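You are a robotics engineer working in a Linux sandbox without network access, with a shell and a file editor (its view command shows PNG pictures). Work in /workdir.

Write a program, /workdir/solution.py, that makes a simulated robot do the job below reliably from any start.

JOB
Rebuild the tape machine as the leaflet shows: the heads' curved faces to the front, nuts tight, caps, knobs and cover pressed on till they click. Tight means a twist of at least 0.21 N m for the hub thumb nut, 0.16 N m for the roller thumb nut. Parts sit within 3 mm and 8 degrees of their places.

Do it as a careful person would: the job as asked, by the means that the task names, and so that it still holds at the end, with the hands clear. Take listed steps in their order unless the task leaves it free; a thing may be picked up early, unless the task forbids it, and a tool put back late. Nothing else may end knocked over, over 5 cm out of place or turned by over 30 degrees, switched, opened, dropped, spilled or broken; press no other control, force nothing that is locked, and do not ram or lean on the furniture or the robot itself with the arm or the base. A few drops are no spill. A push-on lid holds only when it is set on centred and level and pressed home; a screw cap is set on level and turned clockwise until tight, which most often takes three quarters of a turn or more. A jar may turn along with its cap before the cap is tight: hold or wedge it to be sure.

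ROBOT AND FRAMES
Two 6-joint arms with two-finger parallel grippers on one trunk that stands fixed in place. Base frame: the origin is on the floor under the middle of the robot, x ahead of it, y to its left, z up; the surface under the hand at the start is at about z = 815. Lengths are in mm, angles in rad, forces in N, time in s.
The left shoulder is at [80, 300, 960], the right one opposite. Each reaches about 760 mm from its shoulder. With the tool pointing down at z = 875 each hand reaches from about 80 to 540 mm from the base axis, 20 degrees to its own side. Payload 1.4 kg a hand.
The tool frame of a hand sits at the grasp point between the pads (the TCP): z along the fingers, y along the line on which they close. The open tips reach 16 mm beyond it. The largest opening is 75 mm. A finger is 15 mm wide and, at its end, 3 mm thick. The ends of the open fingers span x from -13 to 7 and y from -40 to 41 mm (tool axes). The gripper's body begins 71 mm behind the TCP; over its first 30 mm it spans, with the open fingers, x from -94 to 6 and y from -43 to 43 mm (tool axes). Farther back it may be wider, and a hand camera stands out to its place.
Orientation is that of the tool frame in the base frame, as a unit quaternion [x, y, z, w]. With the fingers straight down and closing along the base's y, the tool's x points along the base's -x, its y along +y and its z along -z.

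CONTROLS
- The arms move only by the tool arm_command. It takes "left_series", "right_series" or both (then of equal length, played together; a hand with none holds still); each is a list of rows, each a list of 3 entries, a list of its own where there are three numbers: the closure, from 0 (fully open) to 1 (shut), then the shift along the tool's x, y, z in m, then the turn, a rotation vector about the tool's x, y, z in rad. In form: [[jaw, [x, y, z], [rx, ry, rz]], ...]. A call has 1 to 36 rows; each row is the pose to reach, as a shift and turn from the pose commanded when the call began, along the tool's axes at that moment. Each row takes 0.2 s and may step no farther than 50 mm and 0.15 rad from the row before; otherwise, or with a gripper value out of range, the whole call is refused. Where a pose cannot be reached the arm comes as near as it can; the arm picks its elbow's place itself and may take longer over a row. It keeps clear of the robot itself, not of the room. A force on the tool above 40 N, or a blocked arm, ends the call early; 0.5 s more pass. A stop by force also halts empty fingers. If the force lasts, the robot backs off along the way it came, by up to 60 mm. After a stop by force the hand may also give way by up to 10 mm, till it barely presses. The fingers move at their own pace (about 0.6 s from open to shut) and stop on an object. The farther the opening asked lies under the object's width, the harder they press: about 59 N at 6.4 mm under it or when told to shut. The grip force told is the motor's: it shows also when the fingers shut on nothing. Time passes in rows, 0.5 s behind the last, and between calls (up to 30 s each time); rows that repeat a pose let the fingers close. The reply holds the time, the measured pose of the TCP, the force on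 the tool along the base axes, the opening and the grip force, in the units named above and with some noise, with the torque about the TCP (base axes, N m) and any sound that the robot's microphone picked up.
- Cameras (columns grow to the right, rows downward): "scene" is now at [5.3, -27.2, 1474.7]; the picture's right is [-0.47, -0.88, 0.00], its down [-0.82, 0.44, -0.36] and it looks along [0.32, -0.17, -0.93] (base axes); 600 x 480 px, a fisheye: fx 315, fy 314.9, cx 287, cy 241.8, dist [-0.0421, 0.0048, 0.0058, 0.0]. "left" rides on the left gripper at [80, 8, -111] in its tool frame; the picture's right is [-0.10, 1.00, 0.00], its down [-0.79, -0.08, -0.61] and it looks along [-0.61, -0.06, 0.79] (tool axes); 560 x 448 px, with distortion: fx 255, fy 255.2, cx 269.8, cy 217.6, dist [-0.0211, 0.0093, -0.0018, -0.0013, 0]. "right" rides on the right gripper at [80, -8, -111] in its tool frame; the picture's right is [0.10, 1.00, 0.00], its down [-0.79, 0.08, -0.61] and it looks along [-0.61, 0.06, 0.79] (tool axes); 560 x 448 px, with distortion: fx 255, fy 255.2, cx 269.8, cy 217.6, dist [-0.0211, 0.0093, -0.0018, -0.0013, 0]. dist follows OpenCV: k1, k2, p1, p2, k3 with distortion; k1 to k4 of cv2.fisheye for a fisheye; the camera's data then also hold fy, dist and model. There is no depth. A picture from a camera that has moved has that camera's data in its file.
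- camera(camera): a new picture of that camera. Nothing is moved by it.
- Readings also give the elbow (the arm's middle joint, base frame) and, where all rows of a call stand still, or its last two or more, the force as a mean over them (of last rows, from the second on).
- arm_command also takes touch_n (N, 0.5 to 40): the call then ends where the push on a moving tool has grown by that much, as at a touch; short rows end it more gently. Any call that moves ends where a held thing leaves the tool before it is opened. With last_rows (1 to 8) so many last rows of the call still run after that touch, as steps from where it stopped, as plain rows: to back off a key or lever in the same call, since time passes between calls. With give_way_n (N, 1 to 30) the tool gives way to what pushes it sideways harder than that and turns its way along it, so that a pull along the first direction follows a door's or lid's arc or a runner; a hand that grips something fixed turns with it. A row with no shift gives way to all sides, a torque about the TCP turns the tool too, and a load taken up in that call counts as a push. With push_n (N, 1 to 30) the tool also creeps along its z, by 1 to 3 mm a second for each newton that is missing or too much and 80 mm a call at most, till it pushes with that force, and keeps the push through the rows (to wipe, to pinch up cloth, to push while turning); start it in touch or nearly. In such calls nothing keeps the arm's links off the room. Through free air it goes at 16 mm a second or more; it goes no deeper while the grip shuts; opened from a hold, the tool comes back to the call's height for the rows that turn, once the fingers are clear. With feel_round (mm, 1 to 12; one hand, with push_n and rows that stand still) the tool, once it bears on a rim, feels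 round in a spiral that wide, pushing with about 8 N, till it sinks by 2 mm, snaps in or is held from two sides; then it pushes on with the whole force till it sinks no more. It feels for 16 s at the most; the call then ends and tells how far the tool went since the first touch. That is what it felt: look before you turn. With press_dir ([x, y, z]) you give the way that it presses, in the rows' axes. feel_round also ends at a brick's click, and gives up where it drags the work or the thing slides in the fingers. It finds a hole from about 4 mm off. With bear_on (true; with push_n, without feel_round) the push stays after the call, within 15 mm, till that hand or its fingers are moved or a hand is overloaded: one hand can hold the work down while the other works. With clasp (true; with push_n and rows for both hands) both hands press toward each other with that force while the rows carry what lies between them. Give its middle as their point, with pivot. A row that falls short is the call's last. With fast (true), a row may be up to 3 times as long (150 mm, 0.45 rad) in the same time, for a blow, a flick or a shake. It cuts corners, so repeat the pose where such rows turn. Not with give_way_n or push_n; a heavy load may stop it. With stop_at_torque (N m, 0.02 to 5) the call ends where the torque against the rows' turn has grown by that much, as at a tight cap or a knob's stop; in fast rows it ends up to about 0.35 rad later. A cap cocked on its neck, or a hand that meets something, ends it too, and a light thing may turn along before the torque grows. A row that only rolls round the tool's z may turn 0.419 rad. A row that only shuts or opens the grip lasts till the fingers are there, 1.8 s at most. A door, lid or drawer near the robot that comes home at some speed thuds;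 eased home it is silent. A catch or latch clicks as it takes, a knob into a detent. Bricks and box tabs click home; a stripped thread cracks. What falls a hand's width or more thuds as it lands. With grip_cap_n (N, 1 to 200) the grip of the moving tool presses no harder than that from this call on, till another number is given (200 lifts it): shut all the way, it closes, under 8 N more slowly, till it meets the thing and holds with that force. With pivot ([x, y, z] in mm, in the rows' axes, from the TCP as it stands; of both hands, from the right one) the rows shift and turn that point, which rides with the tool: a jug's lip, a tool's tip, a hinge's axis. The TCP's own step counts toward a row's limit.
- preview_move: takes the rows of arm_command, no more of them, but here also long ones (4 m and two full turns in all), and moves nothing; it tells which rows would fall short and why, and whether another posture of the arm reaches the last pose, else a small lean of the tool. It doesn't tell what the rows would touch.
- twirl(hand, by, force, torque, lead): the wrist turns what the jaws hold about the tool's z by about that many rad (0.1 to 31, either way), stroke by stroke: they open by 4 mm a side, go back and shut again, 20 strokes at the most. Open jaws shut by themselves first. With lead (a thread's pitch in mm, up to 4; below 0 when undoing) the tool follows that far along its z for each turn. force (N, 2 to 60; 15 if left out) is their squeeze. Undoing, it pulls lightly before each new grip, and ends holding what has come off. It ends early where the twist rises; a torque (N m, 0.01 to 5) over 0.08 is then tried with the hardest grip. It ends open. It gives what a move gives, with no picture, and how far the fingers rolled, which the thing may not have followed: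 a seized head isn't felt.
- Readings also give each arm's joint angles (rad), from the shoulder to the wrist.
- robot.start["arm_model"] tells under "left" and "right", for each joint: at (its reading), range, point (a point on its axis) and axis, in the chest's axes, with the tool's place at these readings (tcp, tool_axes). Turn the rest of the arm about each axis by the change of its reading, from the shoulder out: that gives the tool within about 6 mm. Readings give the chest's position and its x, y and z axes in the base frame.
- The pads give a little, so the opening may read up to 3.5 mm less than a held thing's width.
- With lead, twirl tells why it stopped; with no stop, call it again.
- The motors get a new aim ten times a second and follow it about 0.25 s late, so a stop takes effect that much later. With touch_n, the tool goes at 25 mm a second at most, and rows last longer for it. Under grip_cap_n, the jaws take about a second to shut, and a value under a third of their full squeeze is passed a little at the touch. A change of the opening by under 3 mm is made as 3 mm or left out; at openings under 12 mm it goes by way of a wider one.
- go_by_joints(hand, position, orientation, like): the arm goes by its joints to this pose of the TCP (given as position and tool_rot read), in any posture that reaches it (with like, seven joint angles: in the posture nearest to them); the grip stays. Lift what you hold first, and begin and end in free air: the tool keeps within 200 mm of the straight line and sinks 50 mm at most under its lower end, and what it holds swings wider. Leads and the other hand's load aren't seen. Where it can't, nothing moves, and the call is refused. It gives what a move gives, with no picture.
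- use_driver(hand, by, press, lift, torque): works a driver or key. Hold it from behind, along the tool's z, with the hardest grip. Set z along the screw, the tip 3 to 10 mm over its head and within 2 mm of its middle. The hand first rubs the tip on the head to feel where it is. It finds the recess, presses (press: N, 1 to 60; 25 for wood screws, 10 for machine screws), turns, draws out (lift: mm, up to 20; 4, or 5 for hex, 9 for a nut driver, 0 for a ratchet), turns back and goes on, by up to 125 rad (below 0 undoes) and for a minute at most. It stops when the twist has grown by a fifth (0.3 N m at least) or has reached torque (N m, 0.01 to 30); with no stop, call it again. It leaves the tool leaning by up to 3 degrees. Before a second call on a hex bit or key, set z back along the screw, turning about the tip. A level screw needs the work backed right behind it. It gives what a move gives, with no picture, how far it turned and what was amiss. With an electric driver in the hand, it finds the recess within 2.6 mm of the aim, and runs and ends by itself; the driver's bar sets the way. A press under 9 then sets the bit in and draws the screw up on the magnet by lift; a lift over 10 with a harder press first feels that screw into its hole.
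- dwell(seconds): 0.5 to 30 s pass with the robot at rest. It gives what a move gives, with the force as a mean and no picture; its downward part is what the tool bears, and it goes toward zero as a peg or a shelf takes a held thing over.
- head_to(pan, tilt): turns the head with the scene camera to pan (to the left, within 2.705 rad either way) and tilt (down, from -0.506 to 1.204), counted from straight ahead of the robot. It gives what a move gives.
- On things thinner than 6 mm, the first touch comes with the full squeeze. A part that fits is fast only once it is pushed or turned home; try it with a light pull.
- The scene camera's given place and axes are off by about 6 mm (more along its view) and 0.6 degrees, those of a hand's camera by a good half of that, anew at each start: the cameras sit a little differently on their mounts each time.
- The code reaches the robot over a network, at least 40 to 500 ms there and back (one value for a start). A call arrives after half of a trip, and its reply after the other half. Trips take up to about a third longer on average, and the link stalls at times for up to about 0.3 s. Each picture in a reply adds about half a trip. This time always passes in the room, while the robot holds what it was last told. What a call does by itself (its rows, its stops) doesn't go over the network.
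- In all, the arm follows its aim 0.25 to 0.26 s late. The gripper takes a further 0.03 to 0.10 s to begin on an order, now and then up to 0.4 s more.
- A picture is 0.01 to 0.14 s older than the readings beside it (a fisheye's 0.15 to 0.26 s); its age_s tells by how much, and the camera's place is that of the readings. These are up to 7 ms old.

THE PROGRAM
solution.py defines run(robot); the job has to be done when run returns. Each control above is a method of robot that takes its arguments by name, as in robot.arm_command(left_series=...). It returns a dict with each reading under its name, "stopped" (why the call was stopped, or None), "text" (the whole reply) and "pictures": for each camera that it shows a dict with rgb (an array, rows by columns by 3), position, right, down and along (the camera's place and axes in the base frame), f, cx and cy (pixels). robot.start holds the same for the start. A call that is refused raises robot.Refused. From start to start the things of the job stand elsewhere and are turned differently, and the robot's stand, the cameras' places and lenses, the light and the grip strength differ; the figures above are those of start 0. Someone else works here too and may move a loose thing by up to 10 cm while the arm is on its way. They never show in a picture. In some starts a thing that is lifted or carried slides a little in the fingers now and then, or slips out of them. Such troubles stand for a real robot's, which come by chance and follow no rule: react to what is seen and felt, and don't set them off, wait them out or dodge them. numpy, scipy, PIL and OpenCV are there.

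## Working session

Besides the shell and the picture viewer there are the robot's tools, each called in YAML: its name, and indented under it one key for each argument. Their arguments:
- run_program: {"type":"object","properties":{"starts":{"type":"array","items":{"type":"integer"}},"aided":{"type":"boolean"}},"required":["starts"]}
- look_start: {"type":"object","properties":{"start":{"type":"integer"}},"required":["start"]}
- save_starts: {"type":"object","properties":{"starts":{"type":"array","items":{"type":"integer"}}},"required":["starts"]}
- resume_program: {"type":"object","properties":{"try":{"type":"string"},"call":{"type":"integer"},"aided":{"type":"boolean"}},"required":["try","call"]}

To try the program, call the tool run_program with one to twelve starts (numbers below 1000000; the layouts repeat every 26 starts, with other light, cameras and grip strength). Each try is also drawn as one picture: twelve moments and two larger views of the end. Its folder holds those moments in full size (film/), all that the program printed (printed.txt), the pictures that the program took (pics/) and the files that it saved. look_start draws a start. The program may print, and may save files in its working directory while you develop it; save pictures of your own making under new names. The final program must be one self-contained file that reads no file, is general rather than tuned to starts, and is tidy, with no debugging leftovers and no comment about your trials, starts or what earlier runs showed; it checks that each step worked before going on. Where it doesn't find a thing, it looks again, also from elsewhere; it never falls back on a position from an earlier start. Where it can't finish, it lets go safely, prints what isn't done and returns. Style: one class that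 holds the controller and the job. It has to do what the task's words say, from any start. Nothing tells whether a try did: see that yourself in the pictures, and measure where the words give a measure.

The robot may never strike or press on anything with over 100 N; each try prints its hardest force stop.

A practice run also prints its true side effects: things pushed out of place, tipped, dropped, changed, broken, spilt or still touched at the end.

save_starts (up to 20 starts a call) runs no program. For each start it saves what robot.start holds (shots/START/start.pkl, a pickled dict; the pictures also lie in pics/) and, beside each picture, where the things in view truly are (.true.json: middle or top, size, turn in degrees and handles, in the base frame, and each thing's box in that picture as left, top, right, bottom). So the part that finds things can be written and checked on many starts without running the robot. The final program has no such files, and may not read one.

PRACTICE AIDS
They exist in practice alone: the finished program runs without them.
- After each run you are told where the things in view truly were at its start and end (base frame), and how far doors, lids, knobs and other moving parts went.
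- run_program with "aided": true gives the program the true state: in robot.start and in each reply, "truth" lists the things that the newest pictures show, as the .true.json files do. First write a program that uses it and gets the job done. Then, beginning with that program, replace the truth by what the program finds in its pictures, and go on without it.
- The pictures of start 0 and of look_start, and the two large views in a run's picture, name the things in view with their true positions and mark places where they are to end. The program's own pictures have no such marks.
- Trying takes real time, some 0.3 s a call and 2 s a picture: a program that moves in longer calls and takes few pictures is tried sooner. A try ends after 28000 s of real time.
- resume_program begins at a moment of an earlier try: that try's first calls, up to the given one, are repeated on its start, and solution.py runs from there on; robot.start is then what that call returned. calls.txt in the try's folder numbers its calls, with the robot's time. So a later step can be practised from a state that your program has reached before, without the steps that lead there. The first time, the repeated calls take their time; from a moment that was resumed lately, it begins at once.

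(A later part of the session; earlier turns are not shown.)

```bash
cd /workdir; ls dev dev/src; wc -l dev/src/*
```

```text
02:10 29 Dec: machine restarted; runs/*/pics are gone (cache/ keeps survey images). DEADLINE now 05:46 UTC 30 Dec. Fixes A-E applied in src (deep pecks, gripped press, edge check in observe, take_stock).
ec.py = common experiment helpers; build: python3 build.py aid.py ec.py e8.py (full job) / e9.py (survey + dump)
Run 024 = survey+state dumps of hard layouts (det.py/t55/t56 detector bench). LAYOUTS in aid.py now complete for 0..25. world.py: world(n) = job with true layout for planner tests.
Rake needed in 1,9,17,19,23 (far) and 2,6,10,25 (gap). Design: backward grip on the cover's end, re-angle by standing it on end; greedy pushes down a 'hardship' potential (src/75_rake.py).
dev:
a.txt
aid.py
aid_old.py
b.txt
build.py
c.py
cache
cam.py
det.py
det0.pkl
det1.pkl
det_newa.pkl
det_newb.pkl
det_olda.pkl
det_oldb.pkl
e1.py
e2.py
e3.py
e4.py
e5.py
e6.py
e7.py
e8.py
e9.py
ec.py
ed.py
fake.py
fk
harness.py
kin.py
layouts.pkl
lib.py
m.png
m1.png
mont.py
o.sh
ov.py
p.py
pecks.pkl
show.py
simplan.py
src
src_023
src_024
src_v1
t1.py
t10.py
t11.py
t12.py
t13.py
t14.py
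t15.py
t16.py
t17.py
t18.py
t19.py
t2.py
t20.py
t21.py
t22.py
t23.py
t24.py
t25.py
t26.py
t27.py
t28.py
t3.py
t30.py
t31.py
t32.py
t33.py
t34.py
t35.py
t36.py
t37.py
t38.py
t39.py
t4.py
t40.py
t41.py
t42.py
t43.py
t44.py
t45.py
t46.py
t47.py
t48.py
t49.py
t5.py
t50.py
t51.py
t52.py
t53.py
t54.py
t55.py
t56.py
t57.py
t58.py
t59.py
t6.py
t60.py
t7.py
t8.py
t9.py
tones.pkl
track.py
truth.py
views.py
world.py

dev/src:
10_head.py
20_geom.py
30_cam.py
40_models.py
45_find.py
50_class.py
55_see.py
60_plan.py
70_act.py
75_rake.py
80_job.py
   135 dev/src/10_head.py
   154 dev/src/20_geom.py
   171 dev/src/30_cam.py
   244 dev/src/40_models.py
   208 dev/src/45_find.py
   280 dev/src/50_class.py
   156 dev/src/55_see.py
   191 dev/src/60_plan.py
   379 dev/src/70_act.py
    42 dev/src/75_rake.py
   115 dev/src/80_job.py
  2075 total
```

```bash
cd /workdir/dev/src; cat 10_head* 20_geom* 30_cam*
```

```text
"""Rebuild the tape machine as its leaflet shows.

Everything is worked out in the deck's frame: origin in the middle of the top panel, x to the back, y to the left,
z up, lengths in mm.  The cameras find their own poses from the deck's edges; those poses calibrate the arms, and the
same pictures tell where a part stands or how it sits in the fingers.
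"""
from contextlib import suppress

import cv2
import numpy as np
from scipy.ndimage import gaussian_filter, gaussian_filter1d
from scipy.spatial import cKDTree
from scipy.spatial.transform import Rotation


class Record:
    """A bundle of named values."""

    def __init__(self, **values):
        vars(self).update(values)


HANDS = ("left", "right")
UP = np.array([0.0, 0.0, 1.0])

# The machine.
PANEL_HEIGHT = 815.0
TABLE = -75.0
DECK_HALF = np.array([125.0, 200.0])
DECK_CORNERS = np.array([(x, y, 0.0) for x in (-125, 0, 125) for y in (-200, 0, 200)])
SPINDLES, GUIDES, SHAFTS = ((55, 115), (55, -115)), ((-45, 155), (-45, -155)), ((-98, 125), (-98, 70))
CAPSTAN, PINCH_POST = (-28, -88), (-66, -94)
POSTS = [  # places, radius, height
    (SPINDLES, 4, 52), (GUIDES, 4, 30), (SHAFTS, 3, 15), ([CAPSTAN], 4, 26), ([PINCH_POST], 4, 32),
    ([(-40, y) for y in (-40, -28, -6, 6, 28, 40)], 2.5, 13)]


def round_kind(name, paints, fit, *outline, grip=None, floor=0.0, torque=0.0, pitch=0.0):
    """A turned part.  Its outline runs from foot to top, as (radius, height, 1 where a crease shows)."""
    radius, height = np.max(outline, 0)[:2]
    profile = np.array([(0, 0, 0), *outline, (outline[-1][0], height - 3, 0) if outline[-1][0] < 5 else (0, height, 0)], float)
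    return Record(name=name, paints=paints, fit=fit, profile=profile, box=None, radius=float(radius), height=float(height),
                  grip=grip or 2.0 * radius, floor=floor, torque=torque, pitch=pitch)


def box_kind(name, paints, fit, deep, wide, height):
    return Record(name=name, paints=paints, fit=fit, box=(deep, wide), radius=np.hypot(deep, wide), height=height, floor=0.0)


# Its parts.  A head has its curved face toward its own -x.
KINDS = {kind.name: kind for kind in (
    box_kind("erase head", ("red", "red shade", "steel"), "loose", 11.5, 12, 23),
    box_kind("record head", ("blue", "blue shade", "steel"), "loose", 11.5, 12, 23),
    box_kind("playback head", ("green", "green shade", "steel"), "loose", 11.5, 12, 23),
    box_kind("head cover", ("cream", "cream shade", "cream"), "click", 20.5, 53.5, 34),
    round_kind("pinch roller", ("black", "black shade", "steel"), "loose",
               (16, 0, 0), (18, 2, 0), (18, 18, 0), (16, 20, 0), (9.3, 20, 1), (4.2, 20, 1)),
    round_kind("capstan sleeve", ("brass", "brass shade"), "loose",
               (7.6, 0, 0), (8, 0.4, 0), (8, 23.6, 0), (7.6, 24, 0), (4.05, 24, 1)),
    round_kind("roller thumb nut", ("brass", "brass shade"), "screw",
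               (8, 0, 0), (8, 4.5, 0), (12.6, 4.5, 0), (13, 4.9, 0), (13, 14.8, 0), (11.8, 16, 0), (4.05, 16, 1),
               floor=3.5, torque=0.16, pitch=1.4),
    round_kind("guide roller", ("white", "white shade"), "loose",
               (14, 0, 0), (14, 4, 1), (12.35, 5.5, 0), (12.35, 14.5, 0), (14, 16, 0), (14, 20, 1), (4.1, 20, 1)),
    round_kind("roller cap", ("yellow", "yellow shade"), "click", (9.7, 0, 0), (10, 0.3, 0), (10, 12.5, 0), (8.8, 14, 0)),
    round_kind("reel table", ("black", "steel shade"), "loose",
               (27, 0, 0), (28, 1, 0), (28, 12.3, 0), (25.8, 12.3, 1), (25.8, 14, 0)),
    round_kind("hub adaptor", ("orange", "orange shade"), "loose",
               (24, 0, 0), (24, 3.5, 1), (19, 3.5, 1), (19, 22.6, 1), (16, 26, 1), (4.05, 26, 1), grip=38.0, floor=4.0),
    round_kind("hub thumb nut", ("black", "black shade"), "screw",
               (9, 0, 0), (9, 4.6, 0), (15.5, 4.6, 0), (16, 5.1, 0), (16, 14.5, 0), (14.5, 16, 0), (4.1, 16, 1),
               floor=3.5, torque=0.21, pitch=1.2),
    round_kind("level knob", ("steel", "black shade"), "click", (11.5, 0, 0), (12, 0.5, 0), (12, 17.5, 0), (10.55, 20, 1)))}
PAINTS = {  # brightness, redness and greenness against the table's, and the spread of each
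    "black": (-0.9, 0.48, -0.04, 0.35, 0.12, 0.04), "black shade": (-1.25, 0.15, -0.03, 0.45, 0.2, 0.04),
    "blue": (0, -0.25, -0.07, 0.2, 0.15, 0.04), "blue shade": (-0.9, -0.5, -0.05, 0.3, 0.2, 0.04),
    "brass": (-0.16, 1.3, 0.12, 0.3, 0.4, 0.1), "brass shade": (-0.75, 0.8, 0.14, 0.3, 0.45, 0.1),
    "cream": (0.6, 0.57, -0.02, 0.15, 0.08, 0.03), "cream shade": (0.03, 0.57, -0.01, 0.3, 0.12, 0.03),
    "green": (-0.1, 0.33, 0.36, 0.2, 0.12, 0.12), "green shade": (-0.9, 0, 0.3, 0.3, 0.2, 0.12),
    "orange": (0.04, 1.55, 0.04, 0.2, 0.35, 0.06), "orange shade": (-0.5, 1.9, 0.03, 0.3, 0.4, 0.08),
    "red": (-0.13, 1.3, -0.41, 0.2, 0.3, 0.12), "red shade": (-0.85, 1.05, -0.48, 0.3, 0.35, 0.15),
    "steel": (0.2, 0.49, -0.04, 0.28, 0.12, 0.03), "steel shade": (-0.45, 0.15, -0.03, 0.35, 0.2, 0.03),
    "white": (0.58, 0.43, -0.05, 0.15, 0.08, 0.03), "white shade": (0.2, 0.43, -0.05, 0.3, 0.1, 0.03),
    "yellow": (0.25, 1.2, 0.23, 0.15, 0.35, 0.08), "yellow shade": (-0.15, 1.25, 0.26, 0.25, 0.4, 0.1)}
BARE_TABLE, ANY_PAINT = (-0.05, 0, 0, 0.2, 0.05, 0.02), (-0.2, 0.5, 0, 0.7, 0.6, 0.15)
SHADOWS = [(-0.5, 0.03, 0, 0.25, 0.06, 0.02), (-1.2, 0.23, 0, 0.25, 0.06, 0.03)]
CASE_PAINTS = [(-0.5, 0.7, -0.1, 0.45, 0.28, 0.03), (-0.8, 0.42, -0.03, 0.35, 0.14, 0.03), (0.3, 0.6, -0.03, 0.13, 0.07, 0.02)]
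LEAFLET_STEPS = [  # what goes where, and at which height its foot comes to rest
    ("erase head", [(-43, 34)], 4), ("record head", [(-43, 0)], 4), ("playback head", [(-43, -34)], 4),
    ("pinch roller", [PINCH_POST], 0), ("capstan sleeve", [CAPSTAN], 0), ("roller thumb nut", [PINCH_POST], 20),
    ("head cover", [(-40, 0)], 0), ("guide roller", GUIDES, 0), ("roller cap", GUIDES, 21), ("reel table", SPINDLES, 0),
    ("hub adaptor", SPINDLES, 14), ("hub thumb nut", SPINDLES, 40), ("level knob", SHAFTS, 2)]
COUNTS = {name: len(places) for name, places, _ in LEAFLET_STEPS}
SEATS = {name: [(*place, height) for place in places] for name, places, height in LEAFLET_STEPS}
COVER = KINDS["head cover"]

# The arms.
FULL_OPENING = 75.0
BODY = [[0, 0, 0, 155, 426, 0, 800, 855], [66, 300, 0, 0, 0, 49, 855, 1010], [66, -300, 0, 0, 0, 49, 855, 1010]]
BODY_GUARDS = np.array([(84, 0, -123, 23), (-50, 0, -140, 39)] + [   # balls on the hand that the robot keeps off its body
    (x, side * y, z, radius) for side in (1, -1) for x, y, z, radius in ((-3, 37, 0, 23), (-5, 49, -54, 26), (-83, 49, -61, 25))])
CAMERA_MOUNTS = {"left": (80.2, 8.2, -110.2, -0.4958, -0.5474, 1.6025),
                 "right": (80.2, -8.2, -110.2, -0.5332, -0.4838, 1.4165)}
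ARM_ERRORS = np.r_[[12.0] * 3, [0.03] * 3,               # shoulder's place and turn
                   [0.03] * 6,                           # joint zeros
                   [0.006] * 4,                          # sag under the arm's weight
                   [2.5] * 3, [0.005] * 3,               # camera on its mount
                   [0.7] * 3]                            # link lengths
HEADINGS = np.arange(-24, 24) * np.pi / 24
PITCHES = np.arange(-6, 11) / 10
STYLES = sorted((  # ways to grip: leaning sideways, off the middle, high up, with little room round the part, coming in aslant
    Record(lean=lean, shift=shift, shallow=shallow, spare=spare, slant=slant,
           cost=12 * abs(lean) + 3.5 * abs(shift) ** 1.5 + 3 * shallow + (spare < 10) + 0.5 * slant)
    for lean in (0, 0.1, -0.1, 0.2, -0.2, 0.3, -0.3, 0.42, -0.42) for shift in (0, 0.5, -0.5, 1, -1) for shallow in (False, True)
    for spare, slant in ((14, 0), (7, 0), (7, 0.8))), key=lambda style: style.cost)
STRAIGHTEST_ELBOW = 0.25
JOINT_STIFFNESS = np.array([80.0, 80.0, 80.0, 10.0, 10.0, 10.0])   # N m per rad
DITHER = np.array([0.005, 0.009, -0.011, 0.008, 0.006, 0.006])
CLIMB_STEPS = np.array([(7 * np.cos(slope) * np.cos(way), 7 * np.cos(slope) * np.sin(way), 7 * np.sin(slope), *turn)
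                        for turn in [(0, 0, 0), *np.eye(3) * 0.04, *np.eye(3) * -0.04]
                        for slope, count in ((np.pi / 2, 1), (0.9, 8), (0.05, 8)) for way in np.arange(count) * np.pi / 4])
SEARCH_SPOTS = np.stack(np.meshgrid(*[np.linspace(-8, 8, 65)] * 2, indexing="ij"), -1)
NEIGHBOURS = np.array([(x, y, 0.0) for x in (0, -1, 1) for y in (0, -1, 1)])
SIZE_DOUBT = 0.008
LEAST_GAP = 1.5
SPOOL_RADIUS = 89.0
SUNK_IN = 2.4
PECK_DEPTH = 14.0
ARC_STEP = 0.05
RELAY_COST = 6.0
HANDY_COST = 8.0
RAKE_PITCHES = (-0.62, -1.05, -1.45)   # of the fingers against the lying cover; it is picked up with the first
RAKE_GAP = 4.0
JOINT_PLAY = np.array([0.0012, 0.0008, 0.0008, 0.0015, 0.0015, 0.002])


# ---------------------------------------------------------------------------------------------------------- geometry

def unit(v):
    return v / (np.linalg.norm(v, axis=-1, keepdims=True) + 1e-12)


def wrap(angle):
    return (angle + np.pi) % (2 * np.pi) - np.pi


def vectors(*coordinates):
    return np.stack(np.broadcast_arrays(*coordinates), -1).astype(float)


def about(axis, angle):
    """Rotation matrices about the x (0), y (1) or z (2) axis."""
    angle = np.asarray(angle, float)
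    matrix = np.zeros(angle.shape + (3, 3))
    i, j = (axis + 1) % 3, (axis + 2) % 3
    matrix[..., axis, axis] = 1
    matrix[..., i, i] = matrix[..., j, j] = np.cos(angle)
    matrix[..., j, i], matrix[..., i, j] = np.sin(angle), -np.sin(angle)
    return matrix


def pose(place=(0, 0, 0), axes=np.eye(3)):
    place, axes = np.asarray(place, float), np.asarray(axes, float)
    matrix = np.zeros(np.broadcast_shapes(place.shape[:-1], axes.shape[:-2]) + (4, 4))
    matrix[..., :3, :3], matrix[..., :3, 3], matrix[..., 3, 3] = axes, place, 1
    return matrix


def inverse(frame):
    axes = np.swapaxes(frame[..., :3, :3], -1, -2)
    return pose(-(axes @ frame[..., :3, 3:])[..., 0], axes)


def carried(frame, points):
    """Points given in a frame, in the coordinates that the frame itself is given in."""
    return points @ np.swapaxes(frame[..., :3, :3], -1, -2) + frame[..., None, :3, 3]


def raised(frame, height):
    return pose(np.multiply.outer(height, UP)) @ frame


def from_twist(twist):
    twist = np.asarray(twist, float)
    axes = Rotation.from_rotvec(twist[..., 3:].reshape(-1, 3)).as_matrix()
    return pose(twist[..., :3], axes.reshape(twist.shape[:-1] + (3, 3)))


def to_twist(frame):
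    turn = Rotation.from_matrix(frame[..., :3, :3].reshape(-1, 3, 3)).as_rotvec() if frame.size else np.zeros(0)
    return np.concatenate([frame[..., :3, 3], turn.reshape(frame.shape[:-2] + (3,))], -1)


def between(first, last, shares):
    """Poses on the straight way from one pose to another."""
    return first @ from_twist(np.multiply.outer(shares, to_twist(inverse(first) @ last)))


def tool_axes(heading, pitch):
    """Fingers down, then tipped by pitch toward heading; they close on a level line."""
    return about(2, heading) @ about(1, np.pi - np.asarray(pitch))


def heading_of(frame):
    return np.arctan2(frame[..., 1, 0], frame[..., 0, 0])


def circle(count):
    angle = np.arange(count) * 2 * np.pi / count
    return vectors(np.cos(angle), np.sin(angle), 0)


# -------------------------------------------------------------------------------------------------------- kinematics
# An arm's angles are: swing, shoulder, elbow, wrist pitch, wrist yaw, roll.

def arm_frames(arm, angles, stretch=np.zeros(3)):
    """The tool's pose, and the places of shoulder, elbow and the two wrist joints, in the base frame."""
    swing = about(2, angles[..., 0])
    slopes = np.cumsum(angles[..., 1:4], -1)
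    joints = [arm.foot + swing[..., 0] * arm.shoulder]
    for i, sense in enumerate((1, 1, -1)):
        link = swing @ about(1, slopes[..., i])
        joints.append(joints[-1] + link[..., 2] * sense * (arm.links[i] + stretch[..., i, None]))
    axes = link @ about(0, angles[..., 4]) @ about(2, angles[..., 5]) @ about(1, np.pi)
    return pose(joints[-1] + axes @ arm.hand_offset, axes), np.stack(joints, -2)


def arm_angles(arm, tool):
    """The angles that bring the tool to a pose, or as near as the stretched arm gets."""
    wrist = tool[..., :3, 3] - tool[..., :3, :3] @ arm.hand_offset - arm.foot
    swing = np.arctan2(wrist[..., 1], wrist[..., 0])
    axes = about(2, -swing) @ tool[..., :3, :3] @ about(1, np.pi)
    slope = np.arctan2(axes[..., 0, 2], axes[..., 2, 2])
    upper, fore, last = arm.links
    out = np.hypot(wrist[..., 0], wrist[..., 1]) - arm.shoulder + last * np.sin(slope)
    high = wrist[..., 2] + last * np.cos(slope)
    elbow = np.arccos(np.clip((out ** 2 + high ** 2 - upper ** 2 - fore ** 2) / (2 * upper * fore), -1, 1))
    shoulder = np.arctan2(out, high) - np.arctan2(fore * np.sin(elbow), upper + fore * np.cos(elbow))
    return np.stack([swing, shoulder, elbow, slope - shoulder - elbow, -np.arcsin(np.clip(axes[..., 1, 2], -1, 1)),
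                     np.arctan2(axes[..., 1, 0], axes[..., 1, 1])], -1)


def angle_errors(angles, errors):
    """How far the joints truly stand from their readings: zero offsets, and sag by the levers of the arm's weight."""
    upper, fore, wrist = np.moveaxis(np.sin(np.cumsum(angles[..., 1:4], -1)), -1, 0)
    at_wrist = -2.0 * wrist
    at_elbow = at_wrist + 4.5 * fore
    at_yaw = -np.sin(angles[..., 4]) * np.sqrt(1 - wrist ** 2)
    return errors[..., 6:12] + vectors(0, errors[..., 12] * 0.4 * (at_elbow + 8 * upper - 8),
                                       errors[..., 13] * 0.6 * (at_elbow - 4), errors[..., 14] * at_wrist,
                                       errors[..., 15] * at_yaw, 0)


def arm_base(arm, errors):
    return arm.base @ pose(arm.foot) @ from_twist(errors[..., :6]) @ pose(-arm.foot)


def true_tool(arm, angles, errors=None):
    """The tool's pose in the deck's frame when the joints read these angles."""
    errors = arm.errors if errors is None else errors
    return arm_base(arm, errors) @ arm_frames(arm, angles + angle_errors(angles, errors), errors[..., 22:25])[0]


def true_mount(arm, errors):
    return pose(errors[..., :3]) @ arm.mount @ from_twist(errors * (0, 0, 0, 1, 1, 1))


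def angles_for(arm, tool):
    """The joint readings at which the tool truly has this pose."""
    model = Record(**{**vars(arm), "links": arm.links + arm.errors[22:25]})
    true = arm_angles(model, inverse(arm_base(arm, arm.errors)) @ tool)
    return true - angle_errors(true - angle_errors(true, arm.errors), arm.errors)


def joint_room(arm, angles):
    """How far the nearest joint is from the end of its range.  A stretched elbow counts by the reach that it has left."""
    return np.minimum(np.minimum(angles - arm.limits[0], arm.limits[1] - angles).min(-1),
                      0.8 * (angles[..., 2] ** 2 - STRAIGHTEST_ELBOW ** 2))


def within_reach(arm, angles):
    bent = np.maximum(STRAIGHTEST_ELBOW - angles[..., 2:3], 0)
    return np.clip(angles + bent * (0, -0.49, 1, -0.51, 0, 0), *arm.limits)


def body_room(arm, angles):
    """How far the hand is from where the robot would hold it off its own body."""
    guards = carried(arm_frames(arm, angles)[0], BODY_GUARDS[:, :3])
    return (distances(guards, BODY, 70) - BODY_GUARDS[:, 3]).min(-1)

# ----------------------------------------------------------------------------------------------------------- cameras

def pixels(view, points):
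    """Where points given in the camera's own frame appear in its picture."""
    x, y, z = np.moveaxis(points, -1, 0)
    k = view.distortion
    if view.fisheye:
        radius = np.hypot(x, y) + 1e-9
        angle = np.arctan2(radius, z)
        scale = angle * np.polyval([k[3], k[2], k[1], k[0], 1], angle ** 2) / radius
        return np.stack([x * scale, y * scale], -1) * view.focal + view.centre
    depth = np.maximum(z, np.hypot(x, y) / 3 + 1e-9)
    x, y = x / depth, y / depth
    r2 = x * x + y * y
    scale = 1 + r2 * (k[0] + r2 * (k[1] + r2 * k[4]))
    return np.stack([x * scale + 2 * k[2] * x * y + k[3] * (r2 + 2 * x * x),
                     y * scale + 2 * k[3] * x * y + k[2] * (r2 + 2 * y * y)], -1) * view.focal + view.centre


def project(view, points):
    return pixels(view, (points - view.pose[:3, 3]) @ view.pose[:3, :3])


def sample(image, spots):
    flat = spots.reshape(-1, 2).astype(np.float32)
    rows = np.resize(flat, (len(flat) // 512 + 1, 512, 2))
    values = cv2.remap(image, rows, None, cv2.INTER_LINEAR, borderMode=cv2.BORDER_CONSTANT)
    return values.reshape(-1, *image.shape[2:])[:len(flat)].reshape(spots.shape[:-1] + image.shape[2:])


def in_sight(view, points, hidden=None):
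    spots = np.round(project(view, points)).astype(int)
    rows, columns = view.image.shape[:2]
    inside = (spots > 3).all(-1) & (spots < (columns - 4, rows - 4)).all(-1)
    hidden = view.hidden if hidden is None else hidden
    return inside & (hidden[np.clip(spots[..., 1], 0, rows - 1), np.clip(spots[..., 0], 0, columns - 1)] == 0)


def outlines(view, bodies, margin=0):
    """A mask of what convex bodies, each given by its corners, cover in the picture."""
    mask = np.zeros(view.image.shape[:2], np.uint8)
    for corners in bodies:
        if ((corners - view.pose[:3, 3]) @ view.pose[:3, 2]).max() > 0:
            hull = cv2.convexHull(np.round(project(view, corners) * 8).astype(np.int32))
            cv2.fillConvexPoly(mask, hull, 1, shift=3)
    return cv2.dilate(mask, cv2.getStructuringElement(cv2.MORPH_ELLIPSE, (2 * margin + 1,) * 2))


def plan_grid(low, high, step, height):
    return vectors(np.arange(low[0], high[0], step)[:, None], np.arange(low[1], high[1], step)[None], height)


# ------------------------------------------------------------------------------------------------------ edge fitting
# An edge sample is a row of: place (3), direction along the edge (3), direction to its outer side (3), the weights of
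# red, green and blue in what rises toward that side (3; all 0: any change of colour), and 1 for a thin dark line.

def edge_samples(places, along, outward, colour=(0, 0, 0), line=0):
    columns = [np.broadcast_to(np.asarray(c, float), np.shape(places)) for c in (places, along, outward, colour)]
    return np.column_stack(columns + [np.full(len(places), line)])


def straight_edge(first, last, count, outward, colour=(0, 0, 0)):
    first, last = np.array(first, float), np.array(last, float)
    return edge_samples(first + np.outer((np.arange(count) + 0.5) / count, last - first), unit(last - first),
                        outward, colour)


def deck_edges(eye):
    """The edges of the deck that are seen from a place, sampled the more closely the nearer they are."""
    red, blue, grey, cool = (1, 0, 0), (0, 0, 1), np.array([0.3, 0.5, 0.2]), (-1, 0, 1)
    edges = [straight_edge((124.3, -182, 0), (124.3, 182, 0), 180, (-1, 0, 0), red),
             straight_edge((-124.7, -182, 0), (-124.7, 182, 0), 180, (1, 0, 0), red)]
    blocks = [(-40.1, 0, 16.93, 49.94, 0, 3.56, blue)]
    for side in (1, -1):
        blocks += [(59.9, side * 29.94, 17.24, 27.27, 0, 3.69, grey), (59.96, side * 29.94, 15.15, 25.2, 2.71, 2.71, -grey)]
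        for y, near, far, count, sense, colour in ((187.52, 0, 1.44, 120, -1, blue), (199.64, 1.44, TABLE + 5, 60, 1, cool)):
            z = near if side * eye[1] < y else far
            edges.append(straight_edge((-120, side * y, z), (120, side * y, z), count, (0, side * sense, 0), colour))
        ring = circle(120)
        edges.append(edge_samples(ring * 35.83 + (55, side * 115, 0), np.cross(ring, UP), ring, grey, 1))
    for x, y, deep, wide, foot, top, colour in blocks:
        for side in (1, -1):
            z = foot if side * (eye[0] - x) > deep else top
            edges.append(straight_edge((x + side * deep, y - wide + 2.5, z), (x + side * deep, y + wide - 2.5, z),
                                       int(wide / 0.8), (side, 0, 0), colour))
            z = foot if side * (eye[1] - y) > wide else top
            edges.append(straight_edge((x - deep + 2.5, y + side * wide, z), (x + deep - 2.5, y + side * wide, z),
                                       int(deep / 0.7), (0, side, 0), colour))
    edges = np.vstack(edges)
    return edges[np.arange(len(edges)) % np.clip(np.round(np.linalg.norm(edges[:, :3] - eye, axis=1) / 75), 1, 3) == 0]


def edges_in_picture(view, edges, frame):
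    """The samples' pixels and outward normals, for edges given in a frame."""
    spots, ahead, outside = (project(view, carried(frame, edges[:, :3] + step))
                             for step in (0, 0.3 * edges[:, 3:6], 0.3 * edges[:, 6:9]))
    normals = unit(ahead - spots)[:, ::-1] * (-1, 1)
    return spots, normals * np.where(((outside - spots) * normals).sum(1) < 0, -1, 1)[:, None]


def seek_edges(view, edges, spots, normals, reach):
    """Along each normal: how far off the edge lies, in pixels, and how strong it is."""
    steps = np.arange(-reach - 3, reach + 3.01, 0.5)
    lines = spots[:, None] + steps[:, None] * normals[:, None]
    across = (normals[:, ::-1] * (-1, 1))[:, None]
    profile = sum(sample(view.image, lines + k * across) for k in (-1, 0, 1)) / 3
    level = gaussian_filter1d(profile.mean(2), 5, axis=1) + 15
    slope = gaussian_filter1d(profile, 1.4, axis=1, order=1) * 6
    colour = edges[:, None, 9:12]
    response = np.where(colour.any(2), (slope * colour).sum(2), np.sqrt((slope ** 2).mean(2)))
    groove = gaussian_filter1d((profile * colour).sum(2), 1.6, axis=1, order=2) * 60
    response, steps = (np.where(edges[:, 12:] > 0, groove, response) / level)[:, 5:-5], steps[6:-6]
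    before, here, after = response[:, :-2], response[:, 1:-1], response[:, 2:]
    peak = (here >= before) & (here > after)
    best = np.argmax(np.where(peak, np.minimum(here, 0.5) * np.exp(-(steps / reach) ** 2), -1), 1)
    before, here, after, peak = (a[np.arange(len(best)), best] for a in (before, here, after, peak))
    return steps[best] + 0.25 * np.clip((before - after) / np.minimum(before - 2 * here + after, -1e-6), -1, 1), here * peak


def fit_edges(view, edges_for, frame_for, spread, start=None, hidden=None, reaches=(8, 5, 3, 2)):
    """Fit parameters, expected at 0 with a covariance of spread, so that a body's edges lie on those in the picture.

    frame_for gives the body's pose for parameters; edges_for gives its edges for the camera's place in its frame.
    """
    prior = np.linalg.inv(spread)
    values = np.zeros(len(prior)) if start is None else np.array(start, float)
    nudges = np.sqrt(np.diag(spread)) * 1e-3
    fit = Record(values=values, spread=spread, hits=0, seen=0, share=0.0, information=0 * prior)
    for reach in reaches:
        frame = frame_for(values)
        edges = edges_for((inverse(frame) @ view.pose)[:3, 3])
        edges = edges[in_sight(view, carried(frame, edges[:, :3]), hidden)]
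        if len(edges) < 8:
            return fit
        spots, normals = edges_in_picture(view, edges, frame)
        offsets, strengths = seek_edges(view, edges, spots, normals, reach)
        found = spots + offsets[:, None] * normals
        for _ in range(4):
            trials = values + np.vstack([0 * nudges, np.diag(nudges)])
            misses = ((found - project(view, carried(frame_for(trials), edges[:, :3]))) * normals).sum(-1)
            slopes = (misses[0] - misses[1:]) / nudges[:, None]
            weights = (strengths > 0.1) / (1 + (misses[0] / max(0.6, reach / 2 - 0.5)) ** 2) ** 2 / 0.6 ** 2
            information = (slopes * weights) @ slopes.T
            values = values + np.linalg.solve(information + prior, slopes @ (weights * misses[0]) - prior @ values)
    hits = int(((np.abs(misses[0]) < 1) & (strengths > 0.1)).sum())
    return Record(values=values, spread=np.linalg.inv(information + prior), hits=hits, seen=len(edges),
                  share=hits / len(edges), information=information)


def search_edges(view, edges, frame_for, spread):
    """A first guess for fit_edges when the body may be far from where it is expected."""
    edges = edges[(edges[:, 12] == 0) & in_sight(view, carried(frame_for(np.zeros(len(spread))), edges[:, :3]), 0 * view.hidden)]
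    best = np.zeros((1, len(spread)))
    if len(edges) < 8:
        return best[0]
    edges = edges[::1 + len(edges) // 200]
    normals = edges_in_picture(view, edges, frame_for(best[0]))[1]
    random = np.random.default_rng(0)
    for blur, scale, count, kept in ((4, 1.1, 4000, 30), (3, 0.4, 2500, 15), (2, 0.2, 1500, 5), (1.3, 0.08, 800, 1)):
        image = cv2.GaussianBlur(view.image, (0, 0), blur)
        gain = (view.hidden == 0)[..., None] * blur * 0.3 / (image.mean(2, keepdims=True) + 15)
        trials = best[random.integers(len(best), size=count)]
        trials = trials + scale * random.normal(size=trials.shape) @ np.linalg.cholesky(spread).T
        spots = project(view, carried(frame_for(trials), edges[:, :3]))
        right, down = ((sample((cv2.Sobel(image, -1, *order) * gain).astype(np.float32), spots) * edges[:, 9:12]).sum(2)
                       for order in ((1, 0), (0, 1)))
        match = right * normals[:, 0] + down * normals[:, 1] - 1.5 * np.abs(right * normals[:, 1] - down * normals[:, 0])
        best = trials[np.argsort(-np.clip(match, 0, 0.6).sum(1))[:kept]]
    return best[0]
```

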